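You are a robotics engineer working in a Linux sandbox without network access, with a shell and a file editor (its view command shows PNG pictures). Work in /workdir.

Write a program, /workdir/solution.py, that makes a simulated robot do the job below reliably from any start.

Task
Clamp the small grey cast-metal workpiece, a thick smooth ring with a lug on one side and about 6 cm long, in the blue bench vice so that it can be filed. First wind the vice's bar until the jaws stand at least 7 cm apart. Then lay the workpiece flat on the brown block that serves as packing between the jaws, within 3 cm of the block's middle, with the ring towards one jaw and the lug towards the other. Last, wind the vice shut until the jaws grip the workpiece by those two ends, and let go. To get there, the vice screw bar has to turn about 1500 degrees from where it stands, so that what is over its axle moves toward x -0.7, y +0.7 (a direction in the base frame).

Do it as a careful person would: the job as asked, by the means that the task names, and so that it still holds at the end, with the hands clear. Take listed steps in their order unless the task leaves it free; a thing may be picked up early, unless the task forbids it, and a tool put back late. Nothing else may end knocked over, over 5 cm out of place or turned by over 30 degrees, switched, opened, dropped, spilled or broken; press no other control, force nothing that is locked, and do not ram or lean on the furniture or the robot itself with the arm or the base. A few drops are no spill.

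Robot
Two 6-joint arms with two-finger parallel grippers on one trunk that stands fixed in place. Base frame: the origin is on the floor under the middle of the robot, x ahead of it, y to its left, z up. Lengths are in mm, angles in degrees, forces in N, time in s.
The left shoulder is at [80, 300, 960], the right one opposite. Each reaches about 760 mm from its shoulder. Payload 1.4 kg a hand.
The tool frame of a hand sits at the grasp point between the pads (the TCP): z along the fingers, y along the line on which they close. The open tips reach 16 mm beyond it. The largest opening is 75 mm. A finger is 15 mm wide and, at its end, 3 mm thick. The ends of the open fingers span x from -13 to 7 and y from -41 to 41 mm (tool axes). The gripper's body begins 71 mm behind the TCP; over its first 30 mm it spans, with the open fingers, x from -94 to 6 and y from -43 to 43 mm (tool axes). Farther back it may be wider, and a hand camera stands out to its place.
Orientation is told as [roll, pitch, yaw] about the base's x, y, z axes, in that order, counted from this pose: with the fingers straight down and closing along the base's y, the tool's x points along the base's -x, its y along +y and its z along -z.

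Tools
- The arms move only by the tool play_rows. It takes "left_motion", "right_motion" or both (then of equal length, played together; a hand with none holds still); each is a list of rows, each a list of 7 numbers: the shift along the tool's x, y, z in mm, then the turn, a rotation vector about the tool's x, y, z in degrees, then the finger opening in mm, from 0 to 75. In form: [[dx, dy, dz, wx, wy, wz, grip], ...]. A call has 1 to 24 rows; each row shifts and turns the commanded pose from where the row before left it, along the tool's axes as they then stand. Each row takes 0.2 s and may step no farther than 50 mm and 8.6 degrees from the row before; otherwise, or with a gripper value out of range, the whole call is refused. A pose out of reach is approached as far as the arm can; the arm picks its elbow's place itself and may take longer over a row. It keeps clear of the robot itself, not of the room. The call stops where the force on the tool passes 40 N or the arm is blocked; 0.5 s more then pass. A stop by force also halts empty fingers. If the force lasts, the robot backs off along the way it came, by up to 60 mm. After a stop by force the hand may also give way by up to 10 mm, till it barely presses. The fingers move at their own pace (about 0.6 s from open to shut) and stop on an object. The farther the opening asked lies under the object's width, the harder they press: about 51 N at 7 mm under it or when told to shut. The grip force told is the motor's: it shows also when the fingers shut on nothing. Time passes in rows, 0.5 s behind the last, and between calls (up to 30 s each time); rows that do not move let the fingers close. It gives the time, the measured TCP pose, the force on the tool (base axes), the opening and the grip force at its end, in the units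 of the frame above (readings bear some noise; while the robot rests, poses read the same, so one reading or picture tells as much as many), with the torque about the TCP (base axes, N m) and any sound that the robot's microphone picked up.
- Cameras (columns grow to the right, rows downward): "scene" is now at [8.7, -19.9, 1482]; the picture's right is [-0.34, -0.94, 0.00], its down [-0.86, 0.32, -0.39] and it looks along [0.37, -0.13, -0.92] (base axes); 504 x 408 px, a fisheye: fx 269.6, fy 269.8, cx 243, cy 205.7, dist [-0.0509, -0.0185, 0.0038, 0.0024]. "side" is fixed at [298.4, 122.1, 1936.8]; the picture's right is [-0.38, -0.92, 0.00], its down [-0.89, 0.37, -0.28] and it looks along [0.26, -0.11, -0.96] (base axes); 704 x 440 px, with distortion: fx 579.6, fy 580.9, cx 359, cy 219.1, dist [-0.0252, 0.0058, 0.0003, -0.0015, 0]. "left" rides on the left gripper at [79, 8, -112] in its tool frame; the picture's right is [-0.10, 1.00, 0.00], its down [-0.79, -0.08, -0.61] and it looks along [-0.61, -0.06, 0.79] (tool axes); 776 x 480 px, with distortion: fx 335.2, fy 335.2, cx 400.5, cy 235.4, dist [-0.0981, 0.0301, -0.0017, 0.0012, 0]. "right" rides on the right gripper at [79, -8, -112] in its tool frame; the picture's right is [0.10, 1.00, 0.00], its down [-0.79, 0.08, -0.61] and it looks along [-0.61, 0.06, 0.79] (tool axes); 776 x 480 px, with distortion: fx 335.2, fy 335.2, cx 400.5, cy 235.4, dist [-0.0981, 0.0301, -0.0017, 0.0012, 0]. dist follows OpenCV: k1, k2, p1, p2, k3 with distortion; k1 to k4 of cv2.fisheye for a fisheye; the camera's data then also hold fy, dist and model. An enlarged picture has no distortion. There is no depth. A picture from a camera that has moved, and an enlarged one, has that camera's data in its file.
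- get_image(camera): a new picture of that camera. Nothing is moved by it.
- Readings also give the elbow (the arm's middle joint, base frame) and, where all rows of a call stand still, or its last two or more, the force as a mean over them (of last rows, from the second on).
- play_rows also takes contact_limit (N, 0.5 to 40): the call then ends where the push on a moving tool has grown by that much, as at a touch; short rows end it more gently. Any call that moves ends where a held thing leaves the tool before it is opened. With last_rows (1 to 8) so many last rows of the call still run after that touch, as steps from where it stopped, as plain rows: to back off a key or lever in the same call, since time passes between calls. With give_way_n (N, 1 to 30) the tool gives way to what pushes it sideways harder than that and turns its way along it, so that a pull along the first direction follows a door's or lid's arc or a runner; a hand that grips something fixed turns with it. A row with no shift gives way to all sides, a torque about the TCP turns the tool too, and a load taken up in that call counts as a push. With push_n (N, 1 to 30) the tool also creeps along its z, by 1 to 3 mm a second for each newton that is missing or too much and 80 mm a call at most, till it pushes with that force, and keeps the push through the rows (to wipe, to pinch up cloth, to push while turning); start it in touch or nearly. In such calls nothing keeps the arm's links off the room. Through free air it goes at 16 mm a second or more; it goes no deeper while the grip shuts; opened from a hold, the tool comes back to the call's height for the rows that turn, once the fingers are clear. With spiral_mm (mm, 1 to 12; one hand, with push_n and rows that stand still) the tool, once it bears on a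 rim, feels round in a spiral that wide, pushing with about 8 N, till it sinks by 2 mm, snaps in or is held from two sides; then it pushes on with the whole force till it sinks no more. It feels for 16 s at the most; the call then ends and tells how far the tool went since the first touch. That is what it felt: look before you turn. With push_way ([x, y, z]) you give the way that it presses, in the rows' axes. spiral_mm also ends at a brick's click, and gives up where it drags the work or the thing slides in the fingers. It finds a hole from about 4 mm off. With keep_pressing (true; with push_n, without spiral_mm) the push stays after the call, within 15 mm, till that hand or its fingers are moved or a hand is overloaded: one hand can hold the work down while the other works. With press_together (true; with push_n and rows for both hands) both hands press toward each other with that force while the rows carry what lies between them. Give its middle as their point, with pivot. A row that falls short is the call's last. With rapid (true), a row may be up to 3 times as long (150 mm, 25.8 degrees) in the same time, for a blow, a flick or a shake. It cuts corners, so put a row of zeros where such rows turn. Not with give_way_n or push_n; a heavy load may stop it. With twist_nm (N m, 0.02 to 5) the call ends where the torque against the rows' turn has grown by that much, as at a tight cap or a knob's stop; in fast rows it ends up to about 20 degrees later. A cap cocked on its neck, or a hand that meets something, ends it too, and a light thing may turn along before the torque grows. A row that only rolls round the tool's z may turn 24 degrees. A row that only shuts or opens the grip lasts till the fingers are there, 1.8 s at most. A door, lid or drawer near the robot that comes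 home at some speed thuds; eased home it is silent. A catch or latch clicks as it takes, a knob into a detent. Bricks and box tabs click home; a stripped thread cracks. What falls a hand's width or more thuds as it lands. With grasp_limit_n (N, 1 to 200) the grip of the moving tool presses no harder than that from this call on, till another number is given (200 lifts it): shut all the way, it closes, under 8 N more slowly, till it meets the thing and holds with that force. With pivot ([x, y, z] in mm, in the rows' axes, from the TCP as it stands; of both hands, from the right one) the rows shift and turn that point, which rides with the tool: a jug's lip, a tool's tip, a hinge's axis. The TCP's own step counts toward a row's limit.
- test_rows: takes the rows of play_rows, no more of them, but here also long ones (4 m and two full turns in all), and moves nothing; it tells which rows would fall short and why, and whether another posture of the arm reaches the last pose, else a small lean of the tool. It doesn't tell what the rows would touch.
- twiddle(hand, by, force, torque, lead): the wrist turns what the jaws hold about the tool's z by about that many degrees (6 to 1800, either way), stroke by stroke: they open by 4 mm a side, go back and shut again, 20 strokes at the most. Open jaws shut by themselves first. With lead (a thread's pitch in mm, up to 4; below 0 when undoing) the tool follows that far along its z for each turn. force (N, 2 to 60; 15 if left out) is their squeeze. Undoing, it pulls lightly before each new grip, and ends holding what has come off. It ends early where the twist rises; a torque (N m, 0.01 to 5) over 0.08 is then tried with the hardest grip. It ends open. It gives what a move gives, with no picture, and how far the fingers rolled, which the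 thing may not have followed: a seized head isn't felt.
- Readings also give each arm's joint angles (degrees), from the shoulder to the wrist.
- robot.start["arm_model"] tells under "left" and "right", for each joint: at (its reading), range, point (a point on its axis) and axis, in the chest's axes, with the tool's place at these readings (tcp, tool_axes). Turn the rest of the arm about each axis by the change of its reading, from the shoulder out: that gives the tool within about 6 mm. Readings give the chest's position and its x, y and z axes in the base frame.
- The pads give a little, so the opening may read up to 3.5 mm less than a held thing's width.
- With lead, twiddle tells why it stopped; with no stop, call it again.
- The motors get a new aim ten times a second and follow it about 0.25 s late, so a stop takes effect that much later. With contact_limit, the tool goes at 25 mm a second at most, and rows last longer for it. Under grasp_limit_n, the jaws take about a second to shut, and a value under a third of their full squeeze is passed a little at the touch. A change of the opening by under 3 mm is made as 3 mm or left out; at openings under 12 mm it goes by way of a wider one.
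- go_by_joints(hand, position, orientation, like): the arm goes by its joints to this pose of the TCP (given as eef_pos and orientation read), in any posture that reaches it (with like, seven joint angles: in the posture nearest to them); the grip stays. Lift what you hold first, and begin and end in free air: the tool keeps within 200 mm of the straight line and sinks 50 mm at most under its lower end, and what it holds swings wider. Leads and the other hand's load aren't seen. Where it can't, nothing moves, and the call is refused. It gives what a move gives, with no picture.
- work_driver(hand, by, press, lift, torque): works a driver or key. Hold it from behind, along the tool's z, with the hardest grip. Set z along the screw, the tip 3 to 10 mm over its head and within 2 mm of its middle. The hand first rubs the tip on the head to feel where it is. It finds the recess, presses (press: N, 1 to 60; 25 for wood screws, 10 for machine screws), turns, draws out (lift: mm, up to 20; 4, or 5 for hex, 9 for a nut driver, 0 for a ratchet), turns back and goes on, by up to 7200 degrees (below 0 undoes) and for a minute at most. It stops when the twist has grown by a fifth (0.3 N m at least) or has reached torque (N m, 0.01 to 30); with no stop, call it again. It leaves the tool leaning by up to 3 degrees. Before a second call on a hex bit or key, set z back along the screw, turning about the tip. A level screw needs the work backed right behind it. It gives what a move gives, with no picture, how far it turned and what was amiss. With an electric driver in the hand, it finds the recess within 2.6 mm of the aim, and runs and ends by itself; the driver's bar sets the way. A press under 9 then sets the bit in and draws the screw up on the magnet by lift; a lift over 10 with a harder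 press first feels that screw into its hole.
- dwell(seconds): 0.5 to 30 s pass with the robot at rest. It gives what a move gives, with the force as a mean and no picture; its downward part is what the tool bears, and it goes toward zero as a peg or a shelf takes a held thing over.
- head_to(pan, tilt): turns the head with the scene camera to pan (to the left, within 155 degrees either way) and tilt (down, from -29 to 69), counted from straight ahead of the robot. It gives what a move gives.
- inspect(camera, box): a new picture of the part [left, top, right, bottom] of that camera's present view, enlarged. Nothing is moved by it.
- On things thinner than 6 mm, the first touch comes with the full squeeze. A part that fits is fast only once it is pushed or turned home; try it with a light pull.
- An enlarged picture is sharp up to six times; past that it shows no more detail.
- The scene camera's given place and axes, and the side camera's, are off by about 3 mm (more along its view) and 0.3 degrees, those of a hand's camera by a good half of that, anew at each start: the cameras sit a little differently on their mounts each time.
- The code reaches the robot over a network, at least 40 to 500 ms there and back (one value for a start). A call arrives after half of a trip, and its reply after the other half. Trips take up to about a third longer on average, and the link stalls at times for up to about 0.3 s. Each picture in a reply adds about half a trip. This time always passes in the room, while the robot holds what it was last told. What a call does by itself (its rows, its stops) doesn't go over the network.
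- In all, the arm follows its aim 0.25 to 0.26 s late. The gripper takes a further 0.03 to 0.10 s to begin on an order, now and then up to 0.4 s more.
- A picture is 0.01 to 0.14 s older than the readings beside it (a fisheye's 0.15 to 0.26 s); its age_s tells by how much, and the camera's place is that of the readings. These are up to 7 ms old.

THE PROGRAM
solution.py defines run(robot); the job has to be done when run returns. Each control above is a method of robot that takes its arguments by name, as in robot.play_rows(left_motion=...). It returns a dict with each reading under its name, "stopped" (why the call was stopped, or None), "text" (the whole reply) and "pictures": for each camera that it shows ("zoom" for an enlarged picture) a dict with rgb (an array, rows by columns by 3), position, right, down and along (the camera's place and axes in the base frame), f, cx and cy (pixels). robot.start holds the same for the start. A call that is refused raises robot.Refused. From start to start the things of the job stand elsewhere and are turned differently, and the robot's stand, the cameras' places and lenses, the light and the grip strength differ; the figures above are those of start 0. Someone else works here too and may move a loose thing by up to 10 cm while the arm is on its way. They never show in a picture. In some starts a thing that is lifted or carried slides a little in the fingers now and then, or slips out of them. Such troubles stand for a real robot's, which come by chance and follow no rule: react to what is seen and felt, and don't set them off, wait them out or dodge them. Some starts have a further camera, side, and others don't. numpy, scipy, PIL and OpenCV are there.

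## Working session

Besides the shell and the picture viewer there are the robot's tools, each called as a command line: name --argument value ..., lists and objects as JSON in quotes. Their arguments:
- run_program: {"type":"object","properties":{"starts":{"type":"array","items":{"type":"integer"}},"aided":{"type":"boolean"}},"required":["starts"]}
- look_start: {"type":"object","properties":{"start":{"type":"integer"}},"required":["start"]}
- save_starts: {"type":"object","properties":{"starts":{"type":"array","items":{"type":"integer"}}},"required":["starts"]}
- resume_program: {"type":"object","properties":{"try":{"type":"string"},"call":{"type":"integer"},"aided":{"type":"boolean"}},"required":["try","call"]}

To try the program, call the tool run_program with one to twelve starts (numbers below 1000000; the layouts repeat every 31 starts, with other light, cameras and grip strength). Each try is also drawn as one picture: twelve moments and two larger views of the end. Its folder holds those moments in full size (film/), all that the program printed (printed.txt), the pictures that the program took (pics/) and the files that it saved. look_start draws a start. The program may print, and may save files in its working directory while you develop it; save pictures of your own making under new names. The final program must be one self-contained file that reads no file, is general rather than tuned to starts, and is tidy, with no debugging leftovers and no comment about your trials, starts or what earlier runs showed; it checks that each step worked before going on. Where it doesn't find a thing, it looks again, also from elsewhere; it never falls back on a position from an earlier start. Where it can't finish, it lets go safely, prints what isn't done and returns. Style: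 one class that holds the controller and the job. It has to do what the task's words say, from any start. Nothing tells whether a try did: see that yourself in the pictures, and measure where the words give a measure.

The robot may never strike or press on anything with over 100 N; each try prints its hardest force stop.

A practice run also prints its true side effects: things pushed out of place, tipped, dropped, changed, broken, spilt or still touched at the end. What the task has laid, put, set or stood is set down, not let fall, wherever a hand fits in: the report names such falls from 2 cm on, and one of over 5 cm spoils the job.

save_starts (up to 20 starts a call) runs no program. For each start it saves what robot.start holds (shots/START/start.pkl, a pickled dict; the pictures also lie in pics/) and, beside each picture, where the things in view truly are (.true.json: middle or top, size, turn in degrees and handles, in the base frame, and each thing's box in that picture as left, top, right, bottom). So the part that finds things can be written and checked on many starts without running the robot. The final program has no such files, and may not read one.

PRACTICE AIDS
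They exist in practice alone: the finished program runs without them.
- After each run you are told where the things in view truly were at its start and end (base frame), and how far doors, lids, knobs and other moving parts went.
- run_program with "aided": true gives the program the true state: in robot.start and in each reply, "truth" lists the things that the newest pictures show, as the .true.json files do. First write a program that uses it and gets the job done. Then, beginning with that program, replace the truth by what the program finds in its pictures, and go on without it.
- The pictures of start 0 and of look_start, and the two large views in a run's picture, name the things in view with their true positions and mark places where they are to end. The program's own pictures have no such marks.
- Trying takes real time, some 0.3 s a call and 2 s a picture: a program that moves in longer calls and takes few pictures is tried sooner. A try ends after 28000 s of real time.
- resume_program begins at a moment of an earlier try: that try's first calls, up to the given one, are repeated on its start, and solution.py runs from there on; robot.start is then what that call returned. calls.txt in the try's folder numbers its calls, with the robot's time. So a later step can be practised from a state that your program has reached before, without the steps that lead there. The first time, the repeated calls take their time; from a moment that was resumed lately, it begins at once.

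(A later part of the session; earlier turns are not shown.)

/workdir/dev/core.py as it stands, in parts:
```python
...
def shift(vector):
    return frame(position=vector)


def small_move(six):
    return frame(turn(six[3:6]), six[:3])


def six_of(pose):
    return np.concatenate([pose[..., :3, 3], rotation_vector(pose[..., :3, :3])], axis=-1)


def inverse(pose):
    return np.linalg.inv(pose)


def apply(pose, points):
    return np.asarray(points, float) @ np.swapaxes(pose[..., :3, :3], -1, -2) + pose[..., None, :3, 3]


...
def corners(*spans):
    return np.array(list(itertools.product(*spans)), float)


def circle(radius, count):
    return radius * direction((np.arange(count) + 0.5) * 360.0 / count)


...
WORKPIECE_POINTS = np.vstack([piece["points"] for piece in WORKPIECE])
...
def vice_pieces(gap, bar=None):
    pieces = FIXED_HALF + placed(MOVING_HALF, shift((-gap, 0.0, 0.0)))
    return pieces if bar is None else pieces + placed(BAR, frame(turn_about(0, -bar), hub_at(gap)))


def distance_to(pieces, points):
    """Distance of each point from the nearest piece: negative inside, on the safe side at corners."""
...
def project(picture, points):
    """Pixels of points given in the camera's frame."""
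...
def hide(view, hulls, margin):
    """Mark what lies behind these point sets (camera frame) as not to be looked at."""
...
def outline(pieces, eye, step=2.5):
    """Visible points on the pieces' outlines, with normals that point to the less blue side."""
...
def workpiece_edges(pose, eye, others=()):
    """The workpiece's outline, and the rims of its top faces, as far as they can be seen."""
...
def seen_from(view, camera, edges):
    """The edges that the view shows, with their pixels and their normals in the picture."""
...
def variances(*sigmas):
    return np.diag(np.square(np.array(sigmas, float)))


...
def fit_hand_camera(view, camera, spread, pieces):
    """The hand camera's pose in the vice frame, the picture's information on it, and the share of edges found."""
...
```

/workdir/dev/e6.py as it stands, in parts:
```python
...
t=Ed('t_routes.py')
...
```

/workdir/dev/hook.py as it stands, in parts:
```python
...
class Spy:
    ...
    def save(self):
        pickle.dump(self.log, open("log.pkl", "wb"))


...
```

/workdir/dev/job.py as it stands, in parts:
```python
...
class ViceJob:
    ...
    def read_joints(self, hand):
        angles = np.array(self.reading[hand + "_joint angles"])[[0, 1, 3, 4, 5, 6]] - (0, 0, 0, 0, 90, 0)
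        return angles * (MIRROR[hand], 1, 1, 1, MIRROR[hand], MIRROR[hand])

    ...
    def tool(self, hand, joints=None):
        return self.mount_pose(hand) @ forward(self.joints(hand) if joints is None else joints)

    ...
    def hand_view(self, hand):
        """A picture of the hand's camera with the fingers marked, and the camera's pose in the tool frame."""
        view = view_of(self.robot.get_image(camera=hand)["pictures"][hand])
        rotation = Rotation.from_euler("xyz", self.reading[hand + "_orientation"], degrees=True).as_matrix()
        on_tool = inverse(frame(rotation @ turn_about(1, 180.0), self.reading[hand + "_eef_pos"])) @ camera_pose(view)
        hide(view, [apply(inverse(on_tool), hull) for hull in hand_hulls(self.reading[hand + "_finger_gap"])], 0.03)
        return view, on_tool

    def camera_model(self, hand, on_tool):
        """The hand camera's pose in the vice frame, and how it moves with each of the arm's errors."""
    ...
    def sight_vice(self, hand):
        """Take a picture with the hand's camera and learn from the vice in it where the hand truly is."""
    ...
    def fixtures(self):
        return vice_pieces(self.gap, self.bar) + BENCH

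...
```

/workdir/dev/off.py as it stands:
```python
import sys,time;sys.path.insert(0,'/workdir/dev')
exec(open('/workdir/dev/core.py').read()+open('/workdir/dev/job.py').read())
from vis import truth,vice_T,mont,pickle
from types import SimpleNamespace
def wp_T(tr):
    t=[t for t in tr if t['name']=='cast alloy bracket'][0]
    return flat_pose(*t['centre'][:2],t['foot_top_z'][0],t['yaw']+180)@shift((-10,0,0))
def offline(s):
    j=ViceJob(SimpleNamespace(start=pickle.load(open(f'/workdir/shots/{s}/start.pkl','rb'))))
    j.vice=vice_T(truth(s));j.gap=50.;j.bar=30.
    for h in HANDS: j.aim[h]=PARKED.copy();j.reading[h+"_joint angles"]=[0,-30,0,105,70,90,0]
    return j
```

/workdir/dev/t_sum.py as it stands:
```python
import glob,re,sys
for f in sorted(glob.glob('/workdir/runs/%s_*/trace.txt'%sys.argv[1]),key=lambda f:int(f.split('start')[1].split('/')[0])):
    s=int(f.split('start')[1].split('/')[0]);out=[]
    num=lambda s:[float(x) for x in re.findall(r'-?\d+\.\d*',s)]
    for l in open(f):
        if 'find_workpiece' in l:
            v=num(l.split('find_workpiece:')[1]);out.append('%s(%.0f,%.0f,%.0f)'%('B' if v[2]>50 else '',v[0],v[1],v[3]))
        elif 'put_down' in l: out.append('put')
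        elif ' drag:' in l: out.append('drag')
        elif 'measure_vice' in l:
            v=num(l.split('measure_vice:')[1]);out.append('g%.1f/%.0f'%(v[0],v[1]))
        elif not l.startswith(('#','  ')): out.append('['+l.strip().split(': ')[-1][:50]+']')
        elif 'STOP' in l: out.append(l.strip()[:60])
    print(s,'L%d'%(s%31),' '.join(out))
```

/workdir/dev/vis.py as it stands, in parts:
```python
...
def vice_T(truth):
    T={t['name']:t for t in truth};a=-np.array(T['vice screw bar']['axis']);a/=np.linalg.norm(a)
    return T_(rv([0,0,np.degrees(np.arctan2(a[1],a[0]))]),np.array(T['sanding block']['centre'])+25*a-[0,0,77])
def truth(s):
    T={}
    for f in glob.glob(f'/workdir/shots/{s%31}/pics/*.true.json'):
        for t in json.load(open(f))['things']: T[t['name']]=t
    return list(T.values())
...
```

```bash
cd /workdir && python3 dev/t_sum.py 048; for s in 802483 358873 544 575 606 551 582 613; do echo "== $s"; grep -v push_bar runs/048_start$s/trace.txt | awk '/plan_move.*92. \]/{p=1} p' | awk '/measure_vice: 6/{exit} {print}' | grep -E "hand fit|approach|put_down|pick_up|find_work|drag" | tail -n +3 | head -9 | sed 's/, */ /g; s/  */ /g; s/sigma.*//; s/cam miss.*tcp//' | cut -c1-170; done
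```

```text
544 L17 g76.6/76 (192,127,128) drag (176,331,127) put (46,181,180) put B(-28,3,171) [the workpiece lies out of reach on the block] g76.4/76 B(-28,3,171) [the workpiece lies out of reach on the block] g76.4/76 B(-28,3,172) g60.6/32 g60.4/22 [The workpiece is clamped in the vice.]
551 L24 g76.5/75 (113,132,-158) put (56,166,166) put B(-25,13,178) g60.4/24 g60.5/22 [The workpiece is clamped in the vice.]
575 L17 g76.5/74 (192,127,129) drag (174,325,127) put (41,180,178) put B(-31,6,176) g60.2/22 g60.1/22 [The workpiece is clamped in the vice.]
582 L24 g76.2/74 (113,132,-158) put (57,165,167) put B(-34,8,173) [the workpiece lies out of reach on the block] g75.9/74 B(-34,8,173) g60.0/28 g60.0/22 [The workpiece is clamped in the vice.]
606 L17 g79.2/87 (191,127,128) drag (137,249,127) put (56,165,-180) put B(-32,20,178) g59.4/24 g59.4/24 [The workpiece is clamped in the vice.]
613 L24 g76.2/75 (113,132,-158) put (56,169,167) put B(-31,10,177) g60.1/22 g60.1/22 [The workpiece is clamped in the vice.]
358873 L17 g75.9/75 (192,127,128) drag (145,261,128) put (41,180,180) put B(-29,18,179) g59.5/24 g59.6/22 [The workpiece is clamped in the vice.]
802483 L17 g76.6/80 (193,127,128) drag (172,326,126) put (43,180,180) put B(-34,25,-180) g60.0/24 g60.0/22 [The workpiece is clamped in the vice.]
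== 802483
#98 t=157 pick_up: 32.2 [ 42.1 178.7 27.6 179.9 1.2] true [ 37.8 172. 24. 177. 19. 1. ]
 hand fit: found 0.86  miss [ 2.9 -17.3 -5.4] 
#103 t=164 approach: [ 0.8 0.6 0.3 -0.2 -0.1 0.1] push [-2. 1. 2.2] true [ -35. 23.5 144. -179. 20. 2. ]
#106 t=168 approach: [ 0.4 1.6 1.6 -0. -0.3 0.2] push [ 1.9 -0.3 -0.8] true [ -32.2 23.5 104. -179. 22. 3. ]
#108 t=172 put_down: [ -27.9 15.6 92. -179.8 0. ] true [-36.4 26.2 92. 180. 18. 0. ]
#110 t=174 find_workpiece: [ -34.1 24.9 92. -179.7 0. ] true [-36.4 26.2 92. 180. 18. 0. ]
 hand fit: found 0.71  miss [5.5 7.5 4.5] 
 hand fit: found 0.66  miss [-0.7 1.2 -3.3] 
#116 t=185 approach: [ 1.4 1.9 1.6 -0.3 -0.4 -0.2] push [ 0.8 0.3 -0.8] true [-36.4 26.2 92. 180. 18. 0. ]
== 358873
== 544
#97 t=165 pick_up: 32.3 [ 41.7 180.9 20.2 -179.5 0.6] true [ 37.9 173.1 18. 175. 19. 1. ]
 hand fit: found 0.85  miss [-0.7 2.1 -5.7] 
#102 t=172 approach: [-0.3 -0.7 4.5 -0.1 -0.4 0. ] push [-1.1 0.5 1.6] true [-30.8 5.1 146. 173. 19. 1. ]
#105 t=176 approach: [ 0.2 0.6 -0.6 0.1 -0.2 0. ] push [-0.1 0.1 -0.3] true [-28.6 4.4 99. 173. 23. 4. ]
#107 t=180 put_down: [ -28.1 14.6 92. -180. 0. ] true [-30.1 4.4 92. 173. 18. 0. ]
#109 t=183 find_workpiece: [-28.2 3. 92. 170.8 0. ] true [-30.1 4.4 92. 173. 18. 0. ]
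#112 t=183 find_workpiece: [-28.2 3. 92. 170.7 0. ] true [-30.1 4.4 92. 173. 18. 0. ]
#115 t=183 find_workpiece: [-28.3 3. 92. 171.9 0. ] true [-30.1 4.4 92. 173. 18. 0. ]
 hand fit: found 0.78  miss [-2.7 -4.7 4.2] 
== 575
#106 t=177 pick_up: 32.2 [ 41. 179.2 27.1 178.7 1.1] true [ 37.8 172.4 24. 171. 19. 1. ]
 hand fit: found 0.86  miss [5.7 2.4 1.1] 
#111 t=185 approach: [ 0.4 -0.3 2.5 -0.1 -0.2 0.1] push [-1.6 0.7 2.3] true [-33.6 5. 137. 172. 25. 7. ]
#114 t=189 approach: [ 1.5 0.4 5.3 -0.1 -0.5 0. ] push [ 1.9 -0.5 -0.9] true [-31.5 2.9 99. 172. 28. 10. ]
#116 t=193 put_down: [ -26.6 14.4 92. -180. 0. ] true [-32.8 6.7 92. 178. 18. 0. ]
#118 t=196 find_workpiece: [-31.2 5.9 92. 175.5 0. ] true [-32.8 6.7 92. 178. 18. 0. ]
 hand fit: found 0.74  miss [-0.6 -6.7 3.3] 
 hand fit: found 0.78  miss [-4.3 0.6 -3.1] 
#125 t=208 approach: [ 1. 0. 0.5 -0.5 -0.2 0. ] push [ 1.4 -0.4 -0.4] true [-32.8 6.7 92. 178. 18. 0. ]
== 606
#95 t=153 pick_up: 32.2 [ 55.4 166.4 24.3 -179.3 0.7] true [ 51.7 156.3 22. 176. 19. 1. ]
 hand fit: found 0.87  miss [ -0. -11.1 -6.9] 
#100 t=161 approach: [-0.2 0.7 0.7 -0.1 -0.4 0.2] push [-3.6 1. 2.3] true [-35.3 21.7 148. 179. 19. 1. ]
#103 t=164 approach: [ 0.7 0.2 -0.6 0.1 -0. 0.1] push [ 0.9 -0.3 -0.6] true [-31.8 19.6 105. 179. 22. 4. ]
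#105 t=168 put_down: [ -28.9 14.3 92. -179.8 0. ] true [-33.2 19.6 92. 179. 18. 0. ]
#107 t=171 find_workpiece: [-31.5 20. 92. 178.2 0. ] true [-33.2 19.6 92. 179. 18. 0. ]
 hand fit: found 0.66  miss [ 3.6 8. 10.4] 
 hand fit: found 0.72  miss [-0.6 -0.8 -3.2] 
#114 t=182 approach: [ 1.1 -0.2 2.1 -0. -0.5 -0. ] push [-1.6 0.8 0.1] true [-33.2 19.6 92. 179. 18. 0. ]
== 551
#74 t=113 pick_up: 32.6 [ 53.4 167.1 24.6 166.3 1.5] true [ 51.8 164.5 22. 166. 19. 1. ]
 hand fit: found 0.96  miss [ 4.1 4.6 -3.4] 
#78 t=119 approach: [ 1.5 -0.4 -9.7 0.6 0.5 0.3] push [-0.9 0. 1.9] true [-24.3 17. 125. 180. 22. 4. ]
#81 t=122 approach: [-0.8 -1. 4.7 -0.1 -0.5 -0.3] push [ 1.3 -0.1 -0.9] true [-25. 14.7 99. 179. 25. 6. ]
#83 t=126 put_down: [-29. 12.9 92. 179.7 0. ] true [-27.1 14. 92. 179. 18. 0. ]
#85 t=129 find_workpiece: [-25.4 12.8 92. 177.8 0. ] true [-27.1 14. 92. 179. 18. 0. ]
 hand fit: found 0.87  miss [-2.8 -2.4 6.4] 
 hand fit: found 0.79  miss [-0.9 -3.5 -0.2] 
#92 t=140 approach: [ 0.3 0. 0.8 -0. -0.1 -0. ] push [ 0.5 -0.1 0.3] true [-27.1 14. 92. 179. 18. 0. ]
== 582
#88 t=143 pick_up: 32.5 [ 57.4 166.1 26.7 167.9 1.5] true [ 55.4 164.1 25. 168. 19. 1. ]
 hand fit: found 0.94  miss [ 6.8 3.8 -4.6] 
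#93 t=151 approach: [ 0.4 1. 4.3 0. -0.5 0.1] push [-2.3 0.2 2. ] true [-35.6 14.1 150. 180. 21. 3. ]
#96 t=155 approach: [ 0.2 -0.4 3. -0.1 -0.3 0.1] push [ 1.4 -0.4 -0.7] true [ -32.7 11.5 107. -179. 23. 4. ]
#98 t=159 put_down: [ -27.8 13.6 92. -179.9 0. ] true [-35.6 9.4 92. 177. 18. 0. ]
#100 t=162 find_workpiece: [-33.8 8.3 92. 172.6 0. ] true [-35.6 9.4 92. 177. 18. 0. ]
#103 t=162 find_workpiece: [-33.8 8.3 92. 172.7 0. ] true [-35.6 9.4 92. 177. 18. 0. ]
 hand fit: found 0.77  miss [-3.3 -4.6 6. ] 
 hand fit: found 0.78  miss [-0.8 -4.7 -1.5] 
== 613
#79 t=141 pick_up: 32.6 [ 59.5 168.5 35.1 167.2 2.6] true [ 57.5 169. 31. 168. 21. 2. ]
 hand fit: found 0.93  miss [ 5. 4. -1.9] 
#84 t=150 approach: [ 0.1 0.3 0.4 0.1 -0.2 0.2] push [-3. 0.1 2.1] true [-35.6 14.1 144. 180. 23. 4. ]
#87 t=154 approach: [ 1.6 0.5 -1.6 0.2 0.1 0.2] push [ 0.8 -0.2 -0.2] true [-31.4 11.3 99. 180. 26. 7. ]
#89 t=158 put_down: [ -26.5 14.6 92. -179.8 0. ] true [-32.8 11.3 92. 180. 18. 0. ]
#91 t=161 find_workpiece: [-31.1 10. 92. 176.6 0. ] true [-32.8 11.3 92. 180. 18. 0. ]
 hand fit: found 0.75  miss [ 0.6 -4. 3.9] 
 hand fit: found 0.74  miss [-1.4 -0.7 -2.4] 
#98 t=175 approach: [ 1.5 -0.1 -0.3 -0.1 -0.1 0.1] push [-1.2 0. 0.3] true [-32.8 11.3 92. 180. 18. 0. ]
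```

```bash
cd /workdir/dev && cat > t_put4.py <<'EOF'
from off import *
from PIL import Image
import re
np.set_printoptions(precision=1,suppress=True,linewidth=200)
ims=[]
for s in sys.argv[2:]:
    run='%s_start%s'%(sys.argv[1],s)
    L=pickle.load(open(f'/workdir/runs/{run}/log.pkl','rb'))
    es=[e for e in L if e['name']=='get_image' and e['kwargs']['camera']=='right' and e['state']['held']['right'] is not None]
    e=es[-1]
    j=offline(17);vars(j).update(e['state'])
    class R:
        def get_image(s,camera): return e['reply']
    j.robot=R();hand='right'
    view,on_tool=j.hand_view(hand)
    cam0,_=j.camera_model(hand,on_tool);T0=j.tool(hand);e0=j.error[hand]
    j.sight_vice(hand)
    cam1,_=j.camera_model(hand,on_tool)
    print(s,e['n'],cam0[:3,3],cam1[:3,3],'tcp',T0[:3,3],j.tool(hand)[:3,3],e0,j.error[hand],j.read_joints(hand))
    row=[]
    for cam in (cam0,cam1):
        im=np.clip((view['rgb']/255.)**0.6*255,0,255).astype(np.uint8).copy()
        ed=seen_from(view,cam,outline(j.fixtures(),cam[:3,3],2.0))
        for p in ed['pixel']: cv2.circle(im,tuple(int(v) for v in p),2,(255,255,0),-1)
        row.append(im)
    ims.append(np.hstack(row))
Image.fromarray(np.vstack(ims)).save('/workdir/v/putfit4.png')
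EOF
OMP_NUM_THREADS=1 python3 t_put4.py 048 802483 544
```

```text
802483 100 [-191.9   44.   144.2] [-189.1   36.8  141.4] tcp [-57.5  25.5 157.6] [-56.6   6.7 152.8] [  0.3  -0.7   2.5  -7.   -1.1   2.2 -16.7  -6.6   0.1] [  0.1  -0.4   3.7  -8.1   3.    4.4 -10.   -8.2   5.6] [20.8 63.6 16.7 44.6 -9.7 -9.2]
544 99 [-193.9   46.1  144.6] [-194.3   46.6  139.9] tcp [-57.7  26.3 156.6] [-57.8  28.9 150.8] [  0.3  -0.7   2.1  -6.5  -0.8   2.2 -14.6  -5.7   0.2] [  0.3  -0.4   2.3  -6.5  -1.5   1.8 -15.3  -6.1  -0.9] [21.  63.6 17.  44.8 -9.4 -9. ]
```

View /workdir/v/putfit4.png

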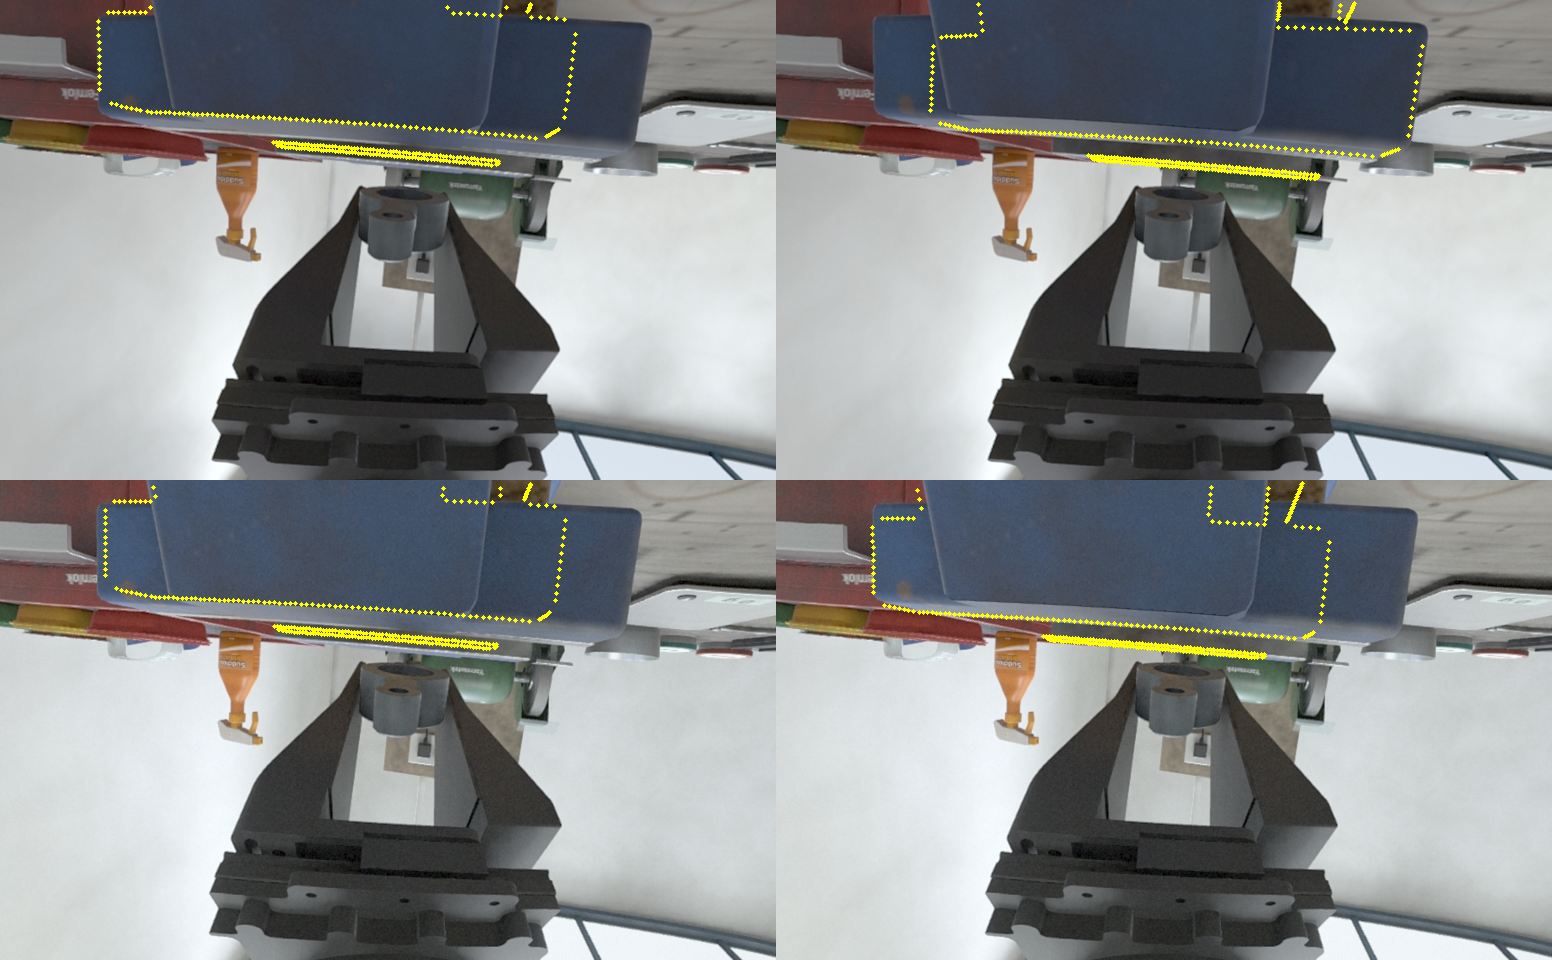

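```bash
cd /workdir/dev && cat > t_put5.py <<'EOF'
from off import *
from PIL import Image
from scipy.optimize import least_squares
np.set_printoptions(precision=1,suppress=True,linewidth=200)
L=pickle.load(open('/workdir/runs/048_start802483/log.pkl','rb'));e=L[99]
j=offline(17);vars(j).update(e['state'])
class R:
    def get_image(s,camera): return e['reply']
j.robot=R();hand='right'
view,on_tool=j.hand_view(hand)
print({k:v for k,v in view.items() if k in('f','fy','cx','cy','dist','model','age_s')},on_tool[:3,3],j.gap)
print([ (t['name'],t.get('centre'),t.get('size'),t.get('now')) for t in e['reply'].get('truth',[])][:6])
cam0,_=j.camera_model(hand,on_tool)
g=j.gap
P=np.array([(-g-25,70.5,99.5),(-g-25,-70.5,99.5),(-g-25,70.5,125),(-g-25,-70.5,125)])
print(project(view,apply(inverse(cam0),P)))
im=np.clip((view['rgb']/255.)**0.5*255,0,255).astype(np.uint8)[:240]
Image.fromarray(im).resize((1552,480),Image.LANCZOS).save('/workdir/v/put5.png')
EOF
OMP_NUM_THREADS=1 python3 t_put5.py
```

```text
{'f': 335.2, 'cx': 400.5, 'cy': 235.4, 'fy': 335.2, 'dist': array([-0.1,  0. , -0. ,  0. ,  0. ]), 'model': 'radial', 'age_s': 0.023} [  77.7   -7.4 -111.8] 76.62058609074923
[('vice screw bar', [615.0, -120.0, 914.0], None, 4489.6), ('cast alloy bracket', [667.0, -47.0, 1019.0], [62.0, 34.0, 18.0], None), ('sanding block', [684.0, -51.0, 945.0], [110.0, 62.0, 30.0], None), ('vice jaw', [668.0, -67.0, 938.0], None, 74.8), ('axle nut', [575.0, 175.0, 878.0], [22.0, 19.0, 10.0], None), ('front wheel axle', [510.0, 240.0, 878.0], [22.0, 19.0, 198.0], None)]
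[[577.9  21.3]
 [ 98.2  12.7]
 [563.9 125.5]
 [ 99.8  97.4]]
```

View /workdir/v/put5.png

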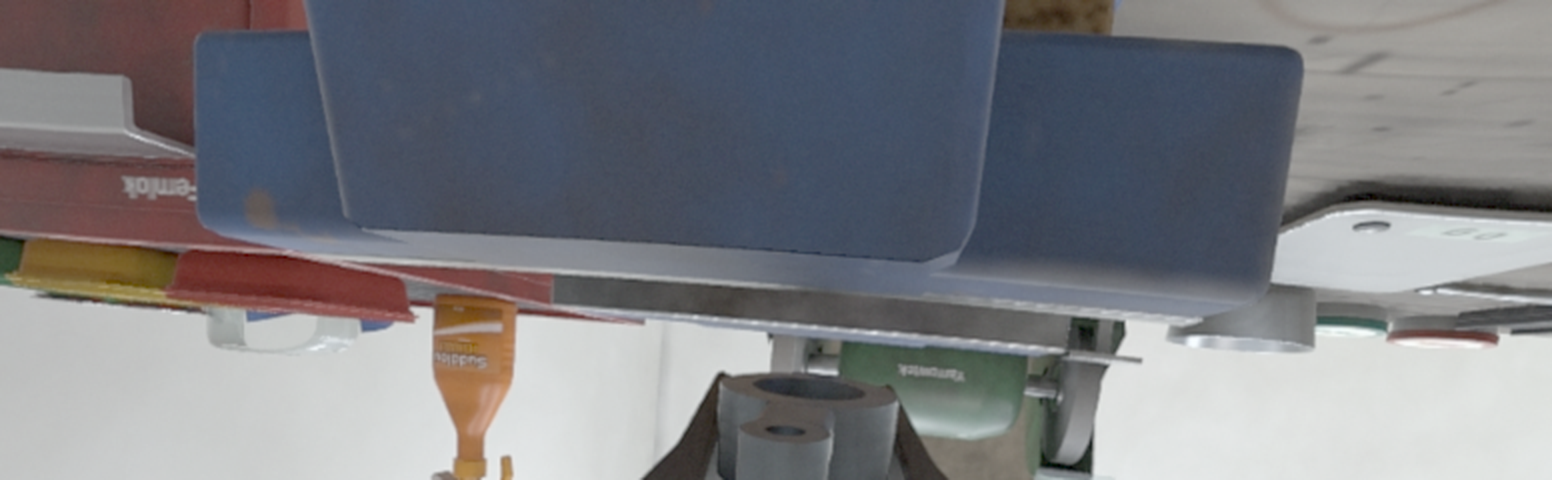

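```bash
cd /workdir/dev && cat >> t_put5.py <<'EOF'
px=np.array([(650,24),(98,17),(634,148),(101,110),(535,176),(276,152)],float)
def res(x,free):
    c=cam0@small_move(x)
    t=25+(x[6] if free else 0)
    P=np.array([(-g-t,70.3,99.5),(-g-t,-70.3,99.5),(-g-t,70.3,125),(-g-t,-70.3,125),(0,70.5,125),(0,-70.5,125)])
    return (project(view,apply(inverse(c),P))-px).ravel()
for free in (0,1):
    r=least_squares(res,np.zeros(7),args=(free,));c=cam0@small_move(r.x)
    print(r.x,r.fun,'cam',c[:3,3],'was',cam0[:3,3],'tcp',(c@inverse(on_tool))[:3,3],'was',j.tool(hand)[:3,3])
print(six_of(j.vice), six_of(vice_T(truth(17))))
print('true piece',apply(inverse(vice_T(truth(17))),[(667,-47,1019)]),'model',apply(j.tool(hand)@j.held[hand],[(10,0,9)]))
EOF
OMP_NUM_THREADS=1 python3 t_put5.py | tail -4
```

```text
[-6.8 -7.3 12.7  1.  -1.4 -0.5  0. ] [ 2.   0.2  1.1  0.3 -1.5 -0.6 -1.8  0.3 -2.3 -0.4  2.1  0.3] cam [-179.4   34.7  139.5] was [-191.9   44.   144.2] tcp [-45.4  12.6 151. ] was [-57.5  25.5 157.6]
[-6.  -7.6 15.8  1.1 -1.5 -0.6 -3. ] [ 1.9  0.   1.6  0.5 -1.6 -0.4 -1.6  0.2 -0.7 -0.3 -0.3 -0.1] cam [-176.3   35.1  139.6] was [-191.9   44.   144.2] tcp [-42.3  12.6 150.9] was [-57.5  25.5 157.6]
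[722.6 -16.9 859.9   0.    0.   45. ] [718.7 -16.3 868.    0.    0.   45. ]
true piece [[-58.2  14.8 151. ]] model [[-63.2  24.6 149.3]]
```

```bash
cd /workdir/dev && cat > t_put6.py <<'EOF'
from off import *
from PIL import Image
np.set_printoptions(precision=1,suppress=True,linewidth=200)
ims=[]
for run in sys.argv[1:]:
    L=pickle.load(open(f'/workdir/runs/{run}/log.pkl','rb'))
    es=[e for e in L if e['name']=='get_image' and e['kwargs']['camera']!='scene' and e['state']['held'][e['kwargs']['camera']] is not None]
    e=es[-1];hand=e['kwargs']['camera']
    j=offline(17);vars(j).update(e['state'])
    class R:
        def get_image(s,camera): return e['reply']
    j.robot=R()
    view,on_tool=j.hand_view(hand)
    print(run,'ring in tool',apply(j.held[hand],[(0,0,9)]),'read',j.read_joints(hand))
    im=np.clip((view['rgb']/255.)**0.6*255,0,255).astype(np.uint8)
    c=project(view,apply(inverse(on_tool),[(0,0,0)]))[0].astype(int);x0,y0=c[0]-75,c[1]-65
    im=cv2.resize(im[y0:y0+150,x0:x0+150],None,fx=2.5,fy=2.5,interpolation=cv2.INTER_CUBIC)
    pts=np.vstack([circle(17,50),circle(11,36),circle(6,24)+(35,0,0),circle(17,50)+(0,0,18),circle(6,24)+(35,0,12)])
    for p in project(view,apply(inverse(on_tool)@j.held[hand],pts)): cv2.circle(im,tuple(int(v) for v in (p-(x0,y0)+.5)*2.5),1,(255,255,0),-1)
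    g=j.reading[hand+'_finger_gap']/2
    for p in project(view,apply(inverse(on_tool),corners((-5,6.5),(-g,g),(16,)))): cv2.circle(im,tuple(int(v) for v in (p-(x0,y0)+.5)*2.5),2,(255,0,0),-1)
    ims.append(im)
Image.fromarray(np.vstack([np.hstack(ims[:4]),np.hstack(ims[4:])])).save('/workdir/v/put6.png')
EOF
OMP_NUM_THREADS=1 python3 t_put6.py 048_start802483 048_start544 048_start575 048_start551 048_start582 033_start403 033_start408 035_start430
```

```text
048_start802483 ring in tool [[6.6 0.  8.5]] read [20.8 63.6 16.7 44.6 -9.7 -9.2]
048_start544 ring in tool [[ 8.8 -0.   8.6]] read [21.  63.6 17.  44.8 -9.4 -9. ]
048_start575 ring in tool [[ 7.  -0.   8.9]] read [20.5 64.1 15.4 45.  -9.6 -9.1]
048_start551 ring in tool [[3.7 0.  8.6]] read [ 19.5  59.3  24.3  39.7 -18.5 -14.8]
048_start582 ring in tool [[ 5.1 -0.   8.8]] read [ 19.2  58.8  24.3  39.2 -18.6 -14.7]
033_start403 ring in tool [[ 5.6  0.  10.7]] read [-31.7  47.9  40.9  43.6 -35.1 -32.8]
033_start408 ring in tool [[ 5.1  0.  10. ]] read [-37.6  50.4  40.8  27.8 -21.5 -12.9]
035_start430 ring in tool [[ 3.2 -0.   9.7]] read [23.  30.3 72.4 22.6 20.8 16. ]
```

View /workdir/v/put6.png

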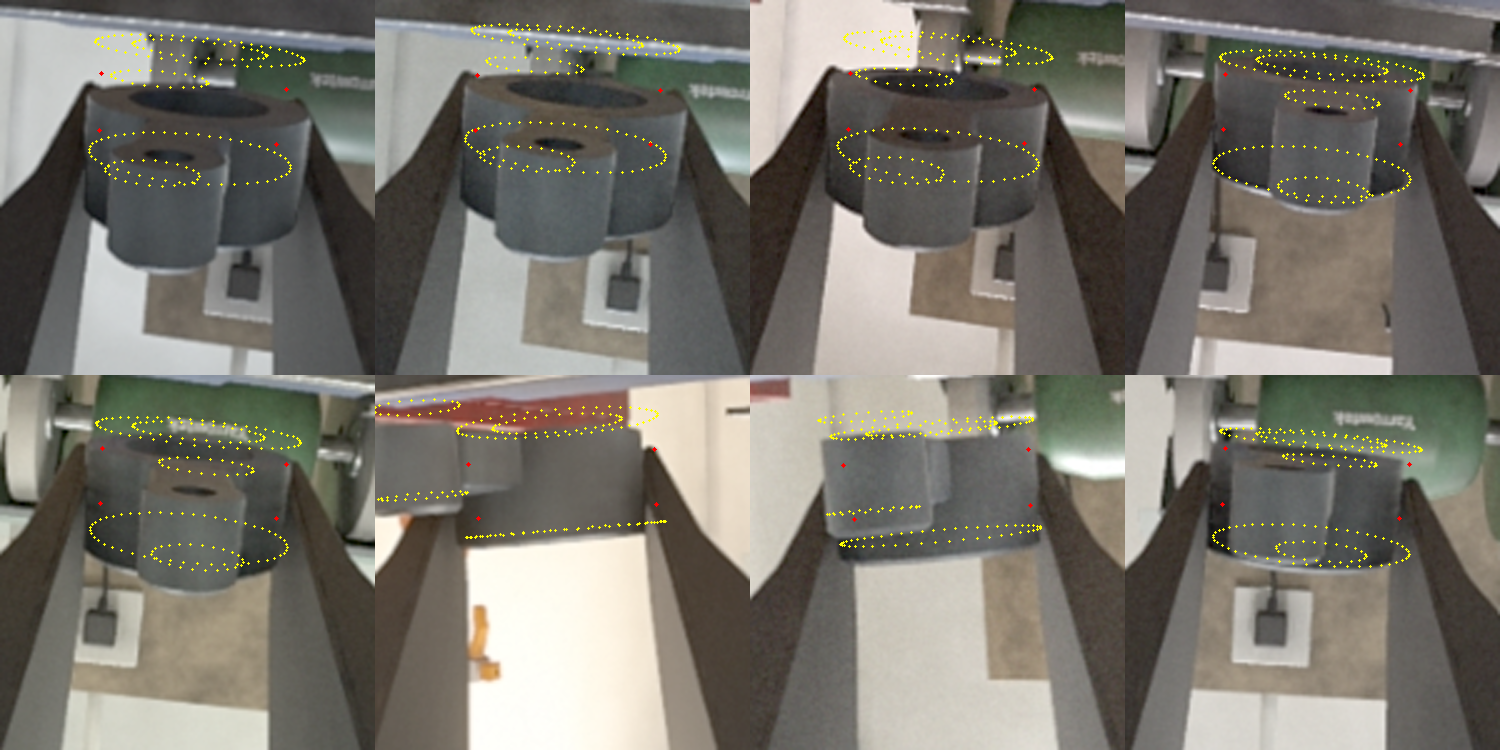

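```bash
cd /workdir/dev && cat > t_put7.py <<'EOF'
from off import *
from PIL import Image
np.set_printoptions(precision=1,suppress=True,linewidth=200)
ims=[]
run=sys.argv[1]
L=pickle.load(open(f'/workdir/runs/{run}/log.pkl','rb'))
es=[e for e in L if e['name']=='get_image' and e['kwargs']['camera']=='right']
for e in es[:3]:
    j=offline(17);vars(j).update(e['state'])
    class R:
        def get_image(s,camera): return e['reply']
    j.robot=R();hand='right'
    j.reading=dict(j.reading)
    view,on_tool=j.hand_view(hand)
    j.sight_vice(hand)
    cam,_=j.camera_model(hand,on_tool)
    print(e['n'],cam[:3,3],j.read_joints(hand),j.error[hand],np.sqrt(np.diag(j.doubt[hand])))
    im=np.clip((view['rgb']/255.)**0.6*255,0,255).astype(np.uint8).copy()
    ed=seen_from(view,cam,outline(j.fixtures(),cam[:3,3],3.0))
    for p in ed['pixel']: cv2.circle(im,tuple(int(v) for v in p),1,(255,255,0),-1)
    if j.piece is not None:
        ed=seen_from(view,cam,workpiece_edges(j.piece,cam[:3,3],j.fixtures()))
        for p in ed['pixel'][::2]: cv2.circle(im,tuple(int(v) for v in p),0,(255,0,0),-1)
    ims.append(im)
Image.fromarray(np.hstack([ims[0],ims[2]])).save('/workdir/v/put7.png')
EOF
OMP_NUM_THREADS=1 python3 t_put7.py 048_start802483; grep -h "sight_vice: right" ../runs/03[345]_*/trace.txt -m2 | awk 'NR%2==0' | cut -d'[' -f2 | tr -d ' ]' | head -36 | tr '\n' '|'
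```

```text
16 [-267.8  174.5   84.8] [ 14.4  29.8 123.8 -53.6  -9.8  72.8] [ -0.1  -0.9   3.5  -8.9  -0.4   1.9 -12.8  -4.1  -0. ] [0.5 0.7 1.1 1.3 0.7 0.4 3.8 3.6 3.8]
18 [-255.1  137.6  -13.8] [ 11.2  51.1 112.7 -58.  -13.3  70.9] [ -0.2  -0.8   3.6  -8.4  -0.4   2.4 -12.6  -4.9   0.8] [0.5 0.7 1.  1.  0.5 0.3 3.7 3.4 3.5]
90 [-153.7  212.6   46.5] [38.9 48.9 69.2 -1.6  4.4 -0.9] [  0.3  -0.8   2.5  -7.   -1.2   2.2 -16.7  -6.5   0.1] [0.4 0.7 0.9 0.8 0.6 0.4 3.1 3.1 3.5]
-0.2,-0.,0.3,-0.6,-1.4,0.6,-0.4,0.9,-0.9|-0.3,-0.8,1.,-1.1,-2.5,-1.7,-2.9,0.9,-2.6|-0.2,-0.8,1.3,-1.7,-1.6,0.4,-7.4,-2.9,-3.7|0.2,0.4,-0.3,1.5,1.,-1.4,0.6,1.6,-1.4|-0.3,1.1,-0.4,2.2,-0.7,-0.,11.6,0.5,-1.7|0.4,0.4,0.1,1.7,0.6,-2.6,2.,0.9,0.8|-0.4,-0.3,0.2,-0.1,-2.,1.2,-2.7,-5.5,-0.7|-0.1,0.1,0.8,-1.6,0.1,-1.3,-3.,-0.8,-2.3|0.2,-0.1,0.9,-2.4,-1.7,0.5,0.2,-4.2,-2.7|-0.6,0.5,0.6,-0.8,-2.3,-2.,5.6,-0.4,-1.|-0.4,-0.4,1.3,-1.3,-1.2,-5.7,-1.1,3.,-3.1|0.4,-0.9,1.,-4.2,1.3,-2.6,-9.7,-4.7,1.|-0.1,-0.1,0.2,0.5,1.1,-4.4,-0.5,-2.2,-0.1|-0.5,-0.3,-0.4,2.3,-2.2,2.,2.9,1.2,1.3|0.1,-1.1,4.,-8.4,-0.1,2.6,-14.6,-2.2,1.2|-0.3,-0.8,2.6,-0.7,-0.3,2.2,2.9,-1.9,1.6|0.5,-0.1,0.7,-3.,0.8,1.,-7.7,1.6,-2.2|0.3,-0.4,-0.2,-0.1,2.,-1.9,-3.3,2.7,0.5|-0.3,-0.,1.1,-2.,-1.7,0.8,-6.5,-5.8,2.4|0.,0.1,-0.6,1.4,-2.4,-2.8,0.3,0.9,1.4|0.1,-1.2,0.4,-3.6,-0.,-2.,-5.6,-1.7,-3.3|-0.5,-0.2,0.,-1.,-2.,0.3,-0.2,-5.,-0.8|0.2,0.6,0.1,-0.1,0.4,-4.,0.1,1.9,-1.4|-0.3,-0.1,-0.,1.5,-2.5,2.,0.8,-3.2,0.8|
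```

View /workdir/v/put7.png

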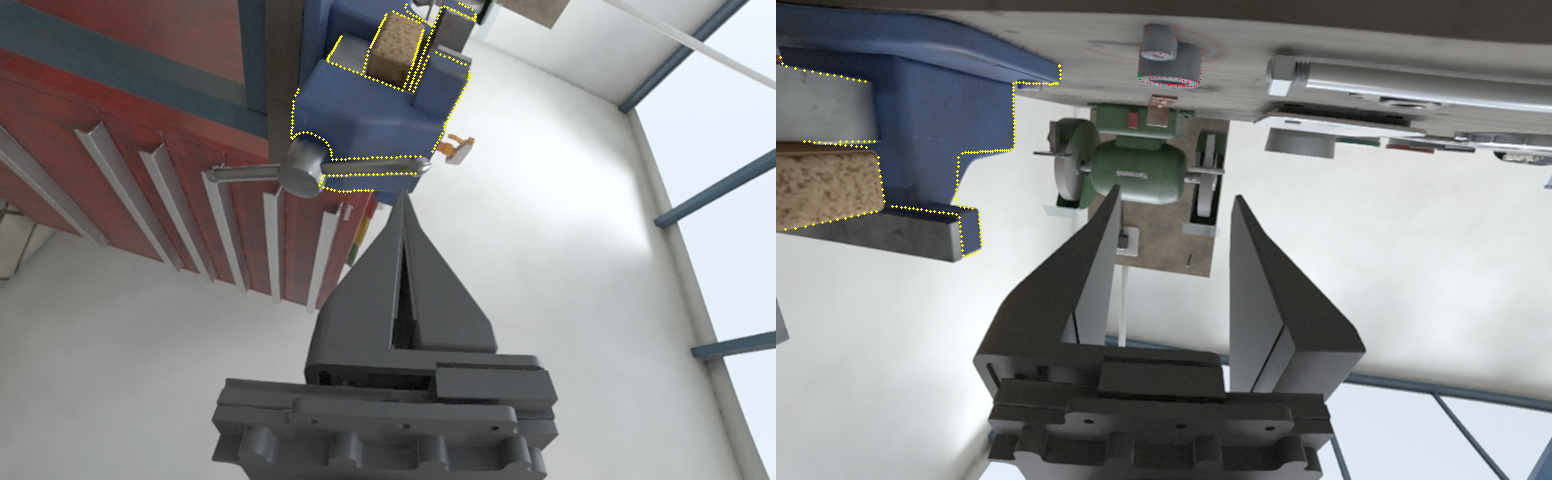

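```bash
cd /workdir/dev && cat > mk_sight2.py <<'EOF'
from off import *
import glob
part=int(sys.argv[1])
runs=sorted(glob.glob('/workdir/runs/027_*/log.pkl')+glob.glob('/workdir/runs/03[345]_*/log.pkl')+glob.glob('/workdir/runs/04[058]_*/log.pkl'))[::-1][part::2]
out=[]
for f in runs:
    L=pickle.load(open(f,'rb'))
    j=offline(0)
    for e in L:
        if e['name']!='get_image' or e['kwargs']['camera']=='scene': continue
        hand=e['kwargs']['camera']
        vars(j).update(e['state'])
        class R:
            def get_image(s,camera): return e['reply']
        j.robot=R()
        view,on_tool=j.hand_view(hand)
        moved=min(np.linalg.norm(j.read_joints(hand)-j.sighted_at[hand])/60.0,1.0)
        doubt=j.doubt[hand]+moved*variances(0.15,0.3,0.5,1.2,0.8,0.6,1.5,1.5,1.5)
        camera,slope=j.camera_model(hand,on_tool)
        if j.held[hand] is not None:
            hide(view,[apply(inverse(on_tool)@j.held[hand],WORKPIECE_POINTS)],0.03)
        d=distance_to(vice_pieces(j.gap),camera[None,:3,3])[0]
        fits=[fit_hand_camera(view,camera@shift((0,0,n)),slope@doubt@slope.T,j.fixtures()) for n in ((0,8,-8,16,-16) if d<110 else (0,))]
        out.append(dict(run=f.split('/')[-2],n=e['n'],hand=hand,read=j.read_joints(hand),on_tool=on_tool,vice=j.vice,mount=j.mount[hand],camera=camera,fits=fits,d=d,held=j.held[hand] is not None,error=j.error[hand],gap=j.gap))
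    pickle.dump(out,open(f'sight2_{part}.pkl','wb'))
EOF
export OMP_NUM_THREADS=1; (timeout 560 python3 mk_sight2.py 0 & timeout 560 python3 mk_sight2.py 1; wait); python3 - <<'EOF'
import sys;sys.path.insert(0,'/workdir/dev')
from off import *
np.set_printoptions(precision=1,suppress=True,linewidth=200)
S=pickle.load(open('/workdir/dev/sight2_0.pkl','rb'))+pickle.load(open('/workdir/dev/sight2_1.pkl','rb'))
print(len(S),len({s['run'] for s in S}))
for s in S:
    if len(s['fits'])>1:
        f=np.array([x[2] for x in s['fits']]);k=f.argmax()
        T=[(x[0]@inverse(s['on_tool']))[:3,3]-(s['camera']@inverse(s['on_tool']))[:3,3] for x in s['fits']]
        if np.linalg.norm(T[k]-T[0])>3: print(s['run'][:3],'L%d'%(int(s['run'].split('start')[1])%31),s['n'],'d%.0f z%.0f'%(s['d'],s['camera'][2,3]),(f*100).round().astype(int),T[0],T[k])
EOF
```

```text
707 59
048 L17 100 d83 z144 [86 86 75 90 80] [  1.7 -19.6  -5.5] [ 15.5 -15.7  -4. ]
048 L17 97 d82 z150 [87 84 79 90 79] [ -1.4 -12.5  -7.1] [ 13.7 -10.1  -5.4]
048 L17 108 d84 z146 [86 90 82 90 69] [5.4 0.8 1.1] [ 12.8 -14.    0.2]
048 L17 99 d85 z145 [85 72 83 89 80] [-1.2  2.7 -5.7] [ 12.5 -17.1  -3.9]
035 L24 100 d96 z37 [70 65 60 73 71] [  2.9   2.4 -14.9] [ 16.6  -5.9 -10.8]
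035 L24 133 d64 z130 [78 53 98 56 96] [ 9.3 11.4 -1.4] [-6.8 -2.2 -2.1]
035 L22 56 d70 z163 [78 46 68 53 81] [-2.3 -2.8 -1.9] [-13.4   0.7  -0.1]
035 L20 50 d76 z90 [73 66 82 69 64] [-3.1 10.6  1.4] [-6.8 11.6  1.6]
034 L18 116 d89 z59 [80 79 85 73 84] [-1.8 -2.3  1.8] [-7.2  1.6  5.4]
034 L16 135 d47 z171 [79 77 82 72 79] [-3.8  3.1  4.6] [-8.9 -2.1  3.3]
034 L14 82 d68 z169 [64 43 74 43 76] [-2.5 -8.6 -1.2] [-16.8   0.7   2.3]
034 L12 56 d62 z186 [82 45 82 50 89] [-4.8  3.2  0.7] [-14.    2.9   1.8]
034 L10 49 d89 z51 [74 74 79 74 63] [  8.4  -6.6 -11.4] [-0.1 -2.2 -7.4]
034 L28 111 d51 z111 [83 84 94 81 95] [ 0.7  4.5 -3.2] [-3.   5.9  2.4]
033 L7 51 d102 z101 [74 81 71 63 52] [ 0.8  0.8 -9.8] [  6.9  -0.2 -13.3]
033 L7 82 d94 z170 [75 76 72 55 77] [-1.8 -0.7  0.1] [-13.7   2.1   2.1]
033 L5 179 d63 z143 [85 71 84 86 73] [ 0.5 -2.2 -2.1] [23.3  4.9 -3.2]
033 L30 71 d79 z104 [73 80 85 68 86] [-4.7 -1.2 -5.2] [-8.5  1.4 -5. ]
033 L28 49 d32 z101 [77 75 79 78 78] [ 0.  -3.7 -0.9] [ 1.1 -6.5 -1.5]
033 L28 81 d103 z100 [62 79 81 80 80] [-2.4 -3.3 -8.7] [ -3.  -10.2  -8.5]
033 L28 91 d87 z201 [68 56 66 69 68] [-0.4 -2.4  1.1] [11.7 -8.8 -2.1]
033 L28 145 d38 z164 [91 91 89 92 86] [ 1.7  3.6 -1.5] [ 2.8 15.3 -1.3]
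033 L28 194 d38 z164 [ 99  99  96 100  87] [ 1.8  3.6 -1.4] [ 1.8  6.  -3.6]
027 L5 143 d45 z159 [64 72 84 52 78] [-4.  -3.2 -0.9] [-2.1  2.6 -1.5]
027 L4 71 d77 z102 [87 87 94 81 94] [ 1.9 -1.7  0.6] [ 1.3 -1.1  5.5]
027 L4 78 d52 z166 [74 65 80 62 76] [-2.7 -6.3 -0.4] [-3.8  0.1  0.1]
027 L16 79 d81 z41 [74 56 82 59 67] [ -0.9 -11.2  -8. ] [ -5.6 -12.9  -7.5]
027 L16 92 d109 z79 [69 71 72 78 87] [ -3.2  -7.7 -11.1] [-6.5 -3.2 -9.9]
027 L14 74 d71 z165 [79 75 80 64 77] [-2.1 -1.3  0.5] [-9.2 -1.7  0.9]
048 L24 53 d98 z38 [65 68 54 79 44] [  4.8  -1.4 -12.6] [ 22.6  -5.4 -13.9]
048 L24 59 d100 z36 [66 67 67 69 34] [ 2.9  0.7 -9. ] [12.2 -1.5 -5.1]
048 L24 48 d98 z38 [75 75 60 75 58] [ 4.6  2.8 -3.5] [14.  -4.1 -3.7]
048 L17 104 d86 z147 [89 90 81 93 80] [ -2.  -12.7  -4.3] [ 14.9 -17.5  -7.8]
045 L17 100 d61 z131 [58 40 90 66 92] [ 3.4 -4.8 -9.7] [-10.3  16.5 -11.2]
035 L15 49 d36 z163 [  0   0 100   0 100] [0. 0. 0.] [ -5.8   0.6 -10.5]
035 L27 50 d68 z39 [71 73 65 71 55] [ 4.   0.1 -1. ] [ 6.2 -1.8 -0. ]
035 L27 68 d51 z53 [63 60 67 57 55] [-1.7  2.  16.7] [-7.3  5.9 14. ]
035 L27 75 d73 z153 [78 70 75 63 83] [ 3.3 -1.2  0.2] [-16.8   0.4   3.8]
034 L17 98 d60 z130 [49 57 72 51 73] [  2.4  -8.4 -10.1] [ -9.8  16.2 -12.4]
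034 L15 67 d39 z166 [ 0  0 92  0 92] [0. 0. 0.] [-16.2   0.    8. ]
034 L15 78 d75 z202 [62 73 60 74 49] [-0.3  1.2  1.4] [6.1 0.7 2.8]
034 L13 49 d37 z163 [0 0 0 0 2] [0. 0. 0.] [-18.3  -4.1   2. ]
033 L8 88 d92 z172 [79 81 72 48 73] [-0.4 -1.6 -2.8] [ 2.8 -0.3 -3.8]
033 L29 91 d61 z87 [73 78 73 76 85] [-1.5 -3.4 -1.7] [-11.1  -1.8  -1.9]
033 L29 98 d88 z175 [78 35 93 53 94] [-1.9  6.6  0.2] [-7.2  3.3  2.5]
027 L5 104 d36 z70 [86 81 86 81 70] [3.4 1.1 6.8] [-2.8  1.5  3.6]
027 L21 80 d52 z76 [90 86 91 86 90] [ 0.3 -3.7  0.8] [-3.3 -2.9  3.3]
027 L17 116 d58 z133 [55 37 65 62 94] [ 1.5 -3.8 -7.9] [ -7.   22.3 -10.1]
027 L15 49 d37 z164 [ 0  0 96  0 93] [0. 0. 0.] [-9.9  0.5 -1.5]
027 L15 56 d77 z203 [62 73 65 57 47] [0.3 0.8 0.7] [6.7 0.3 1.9]
```

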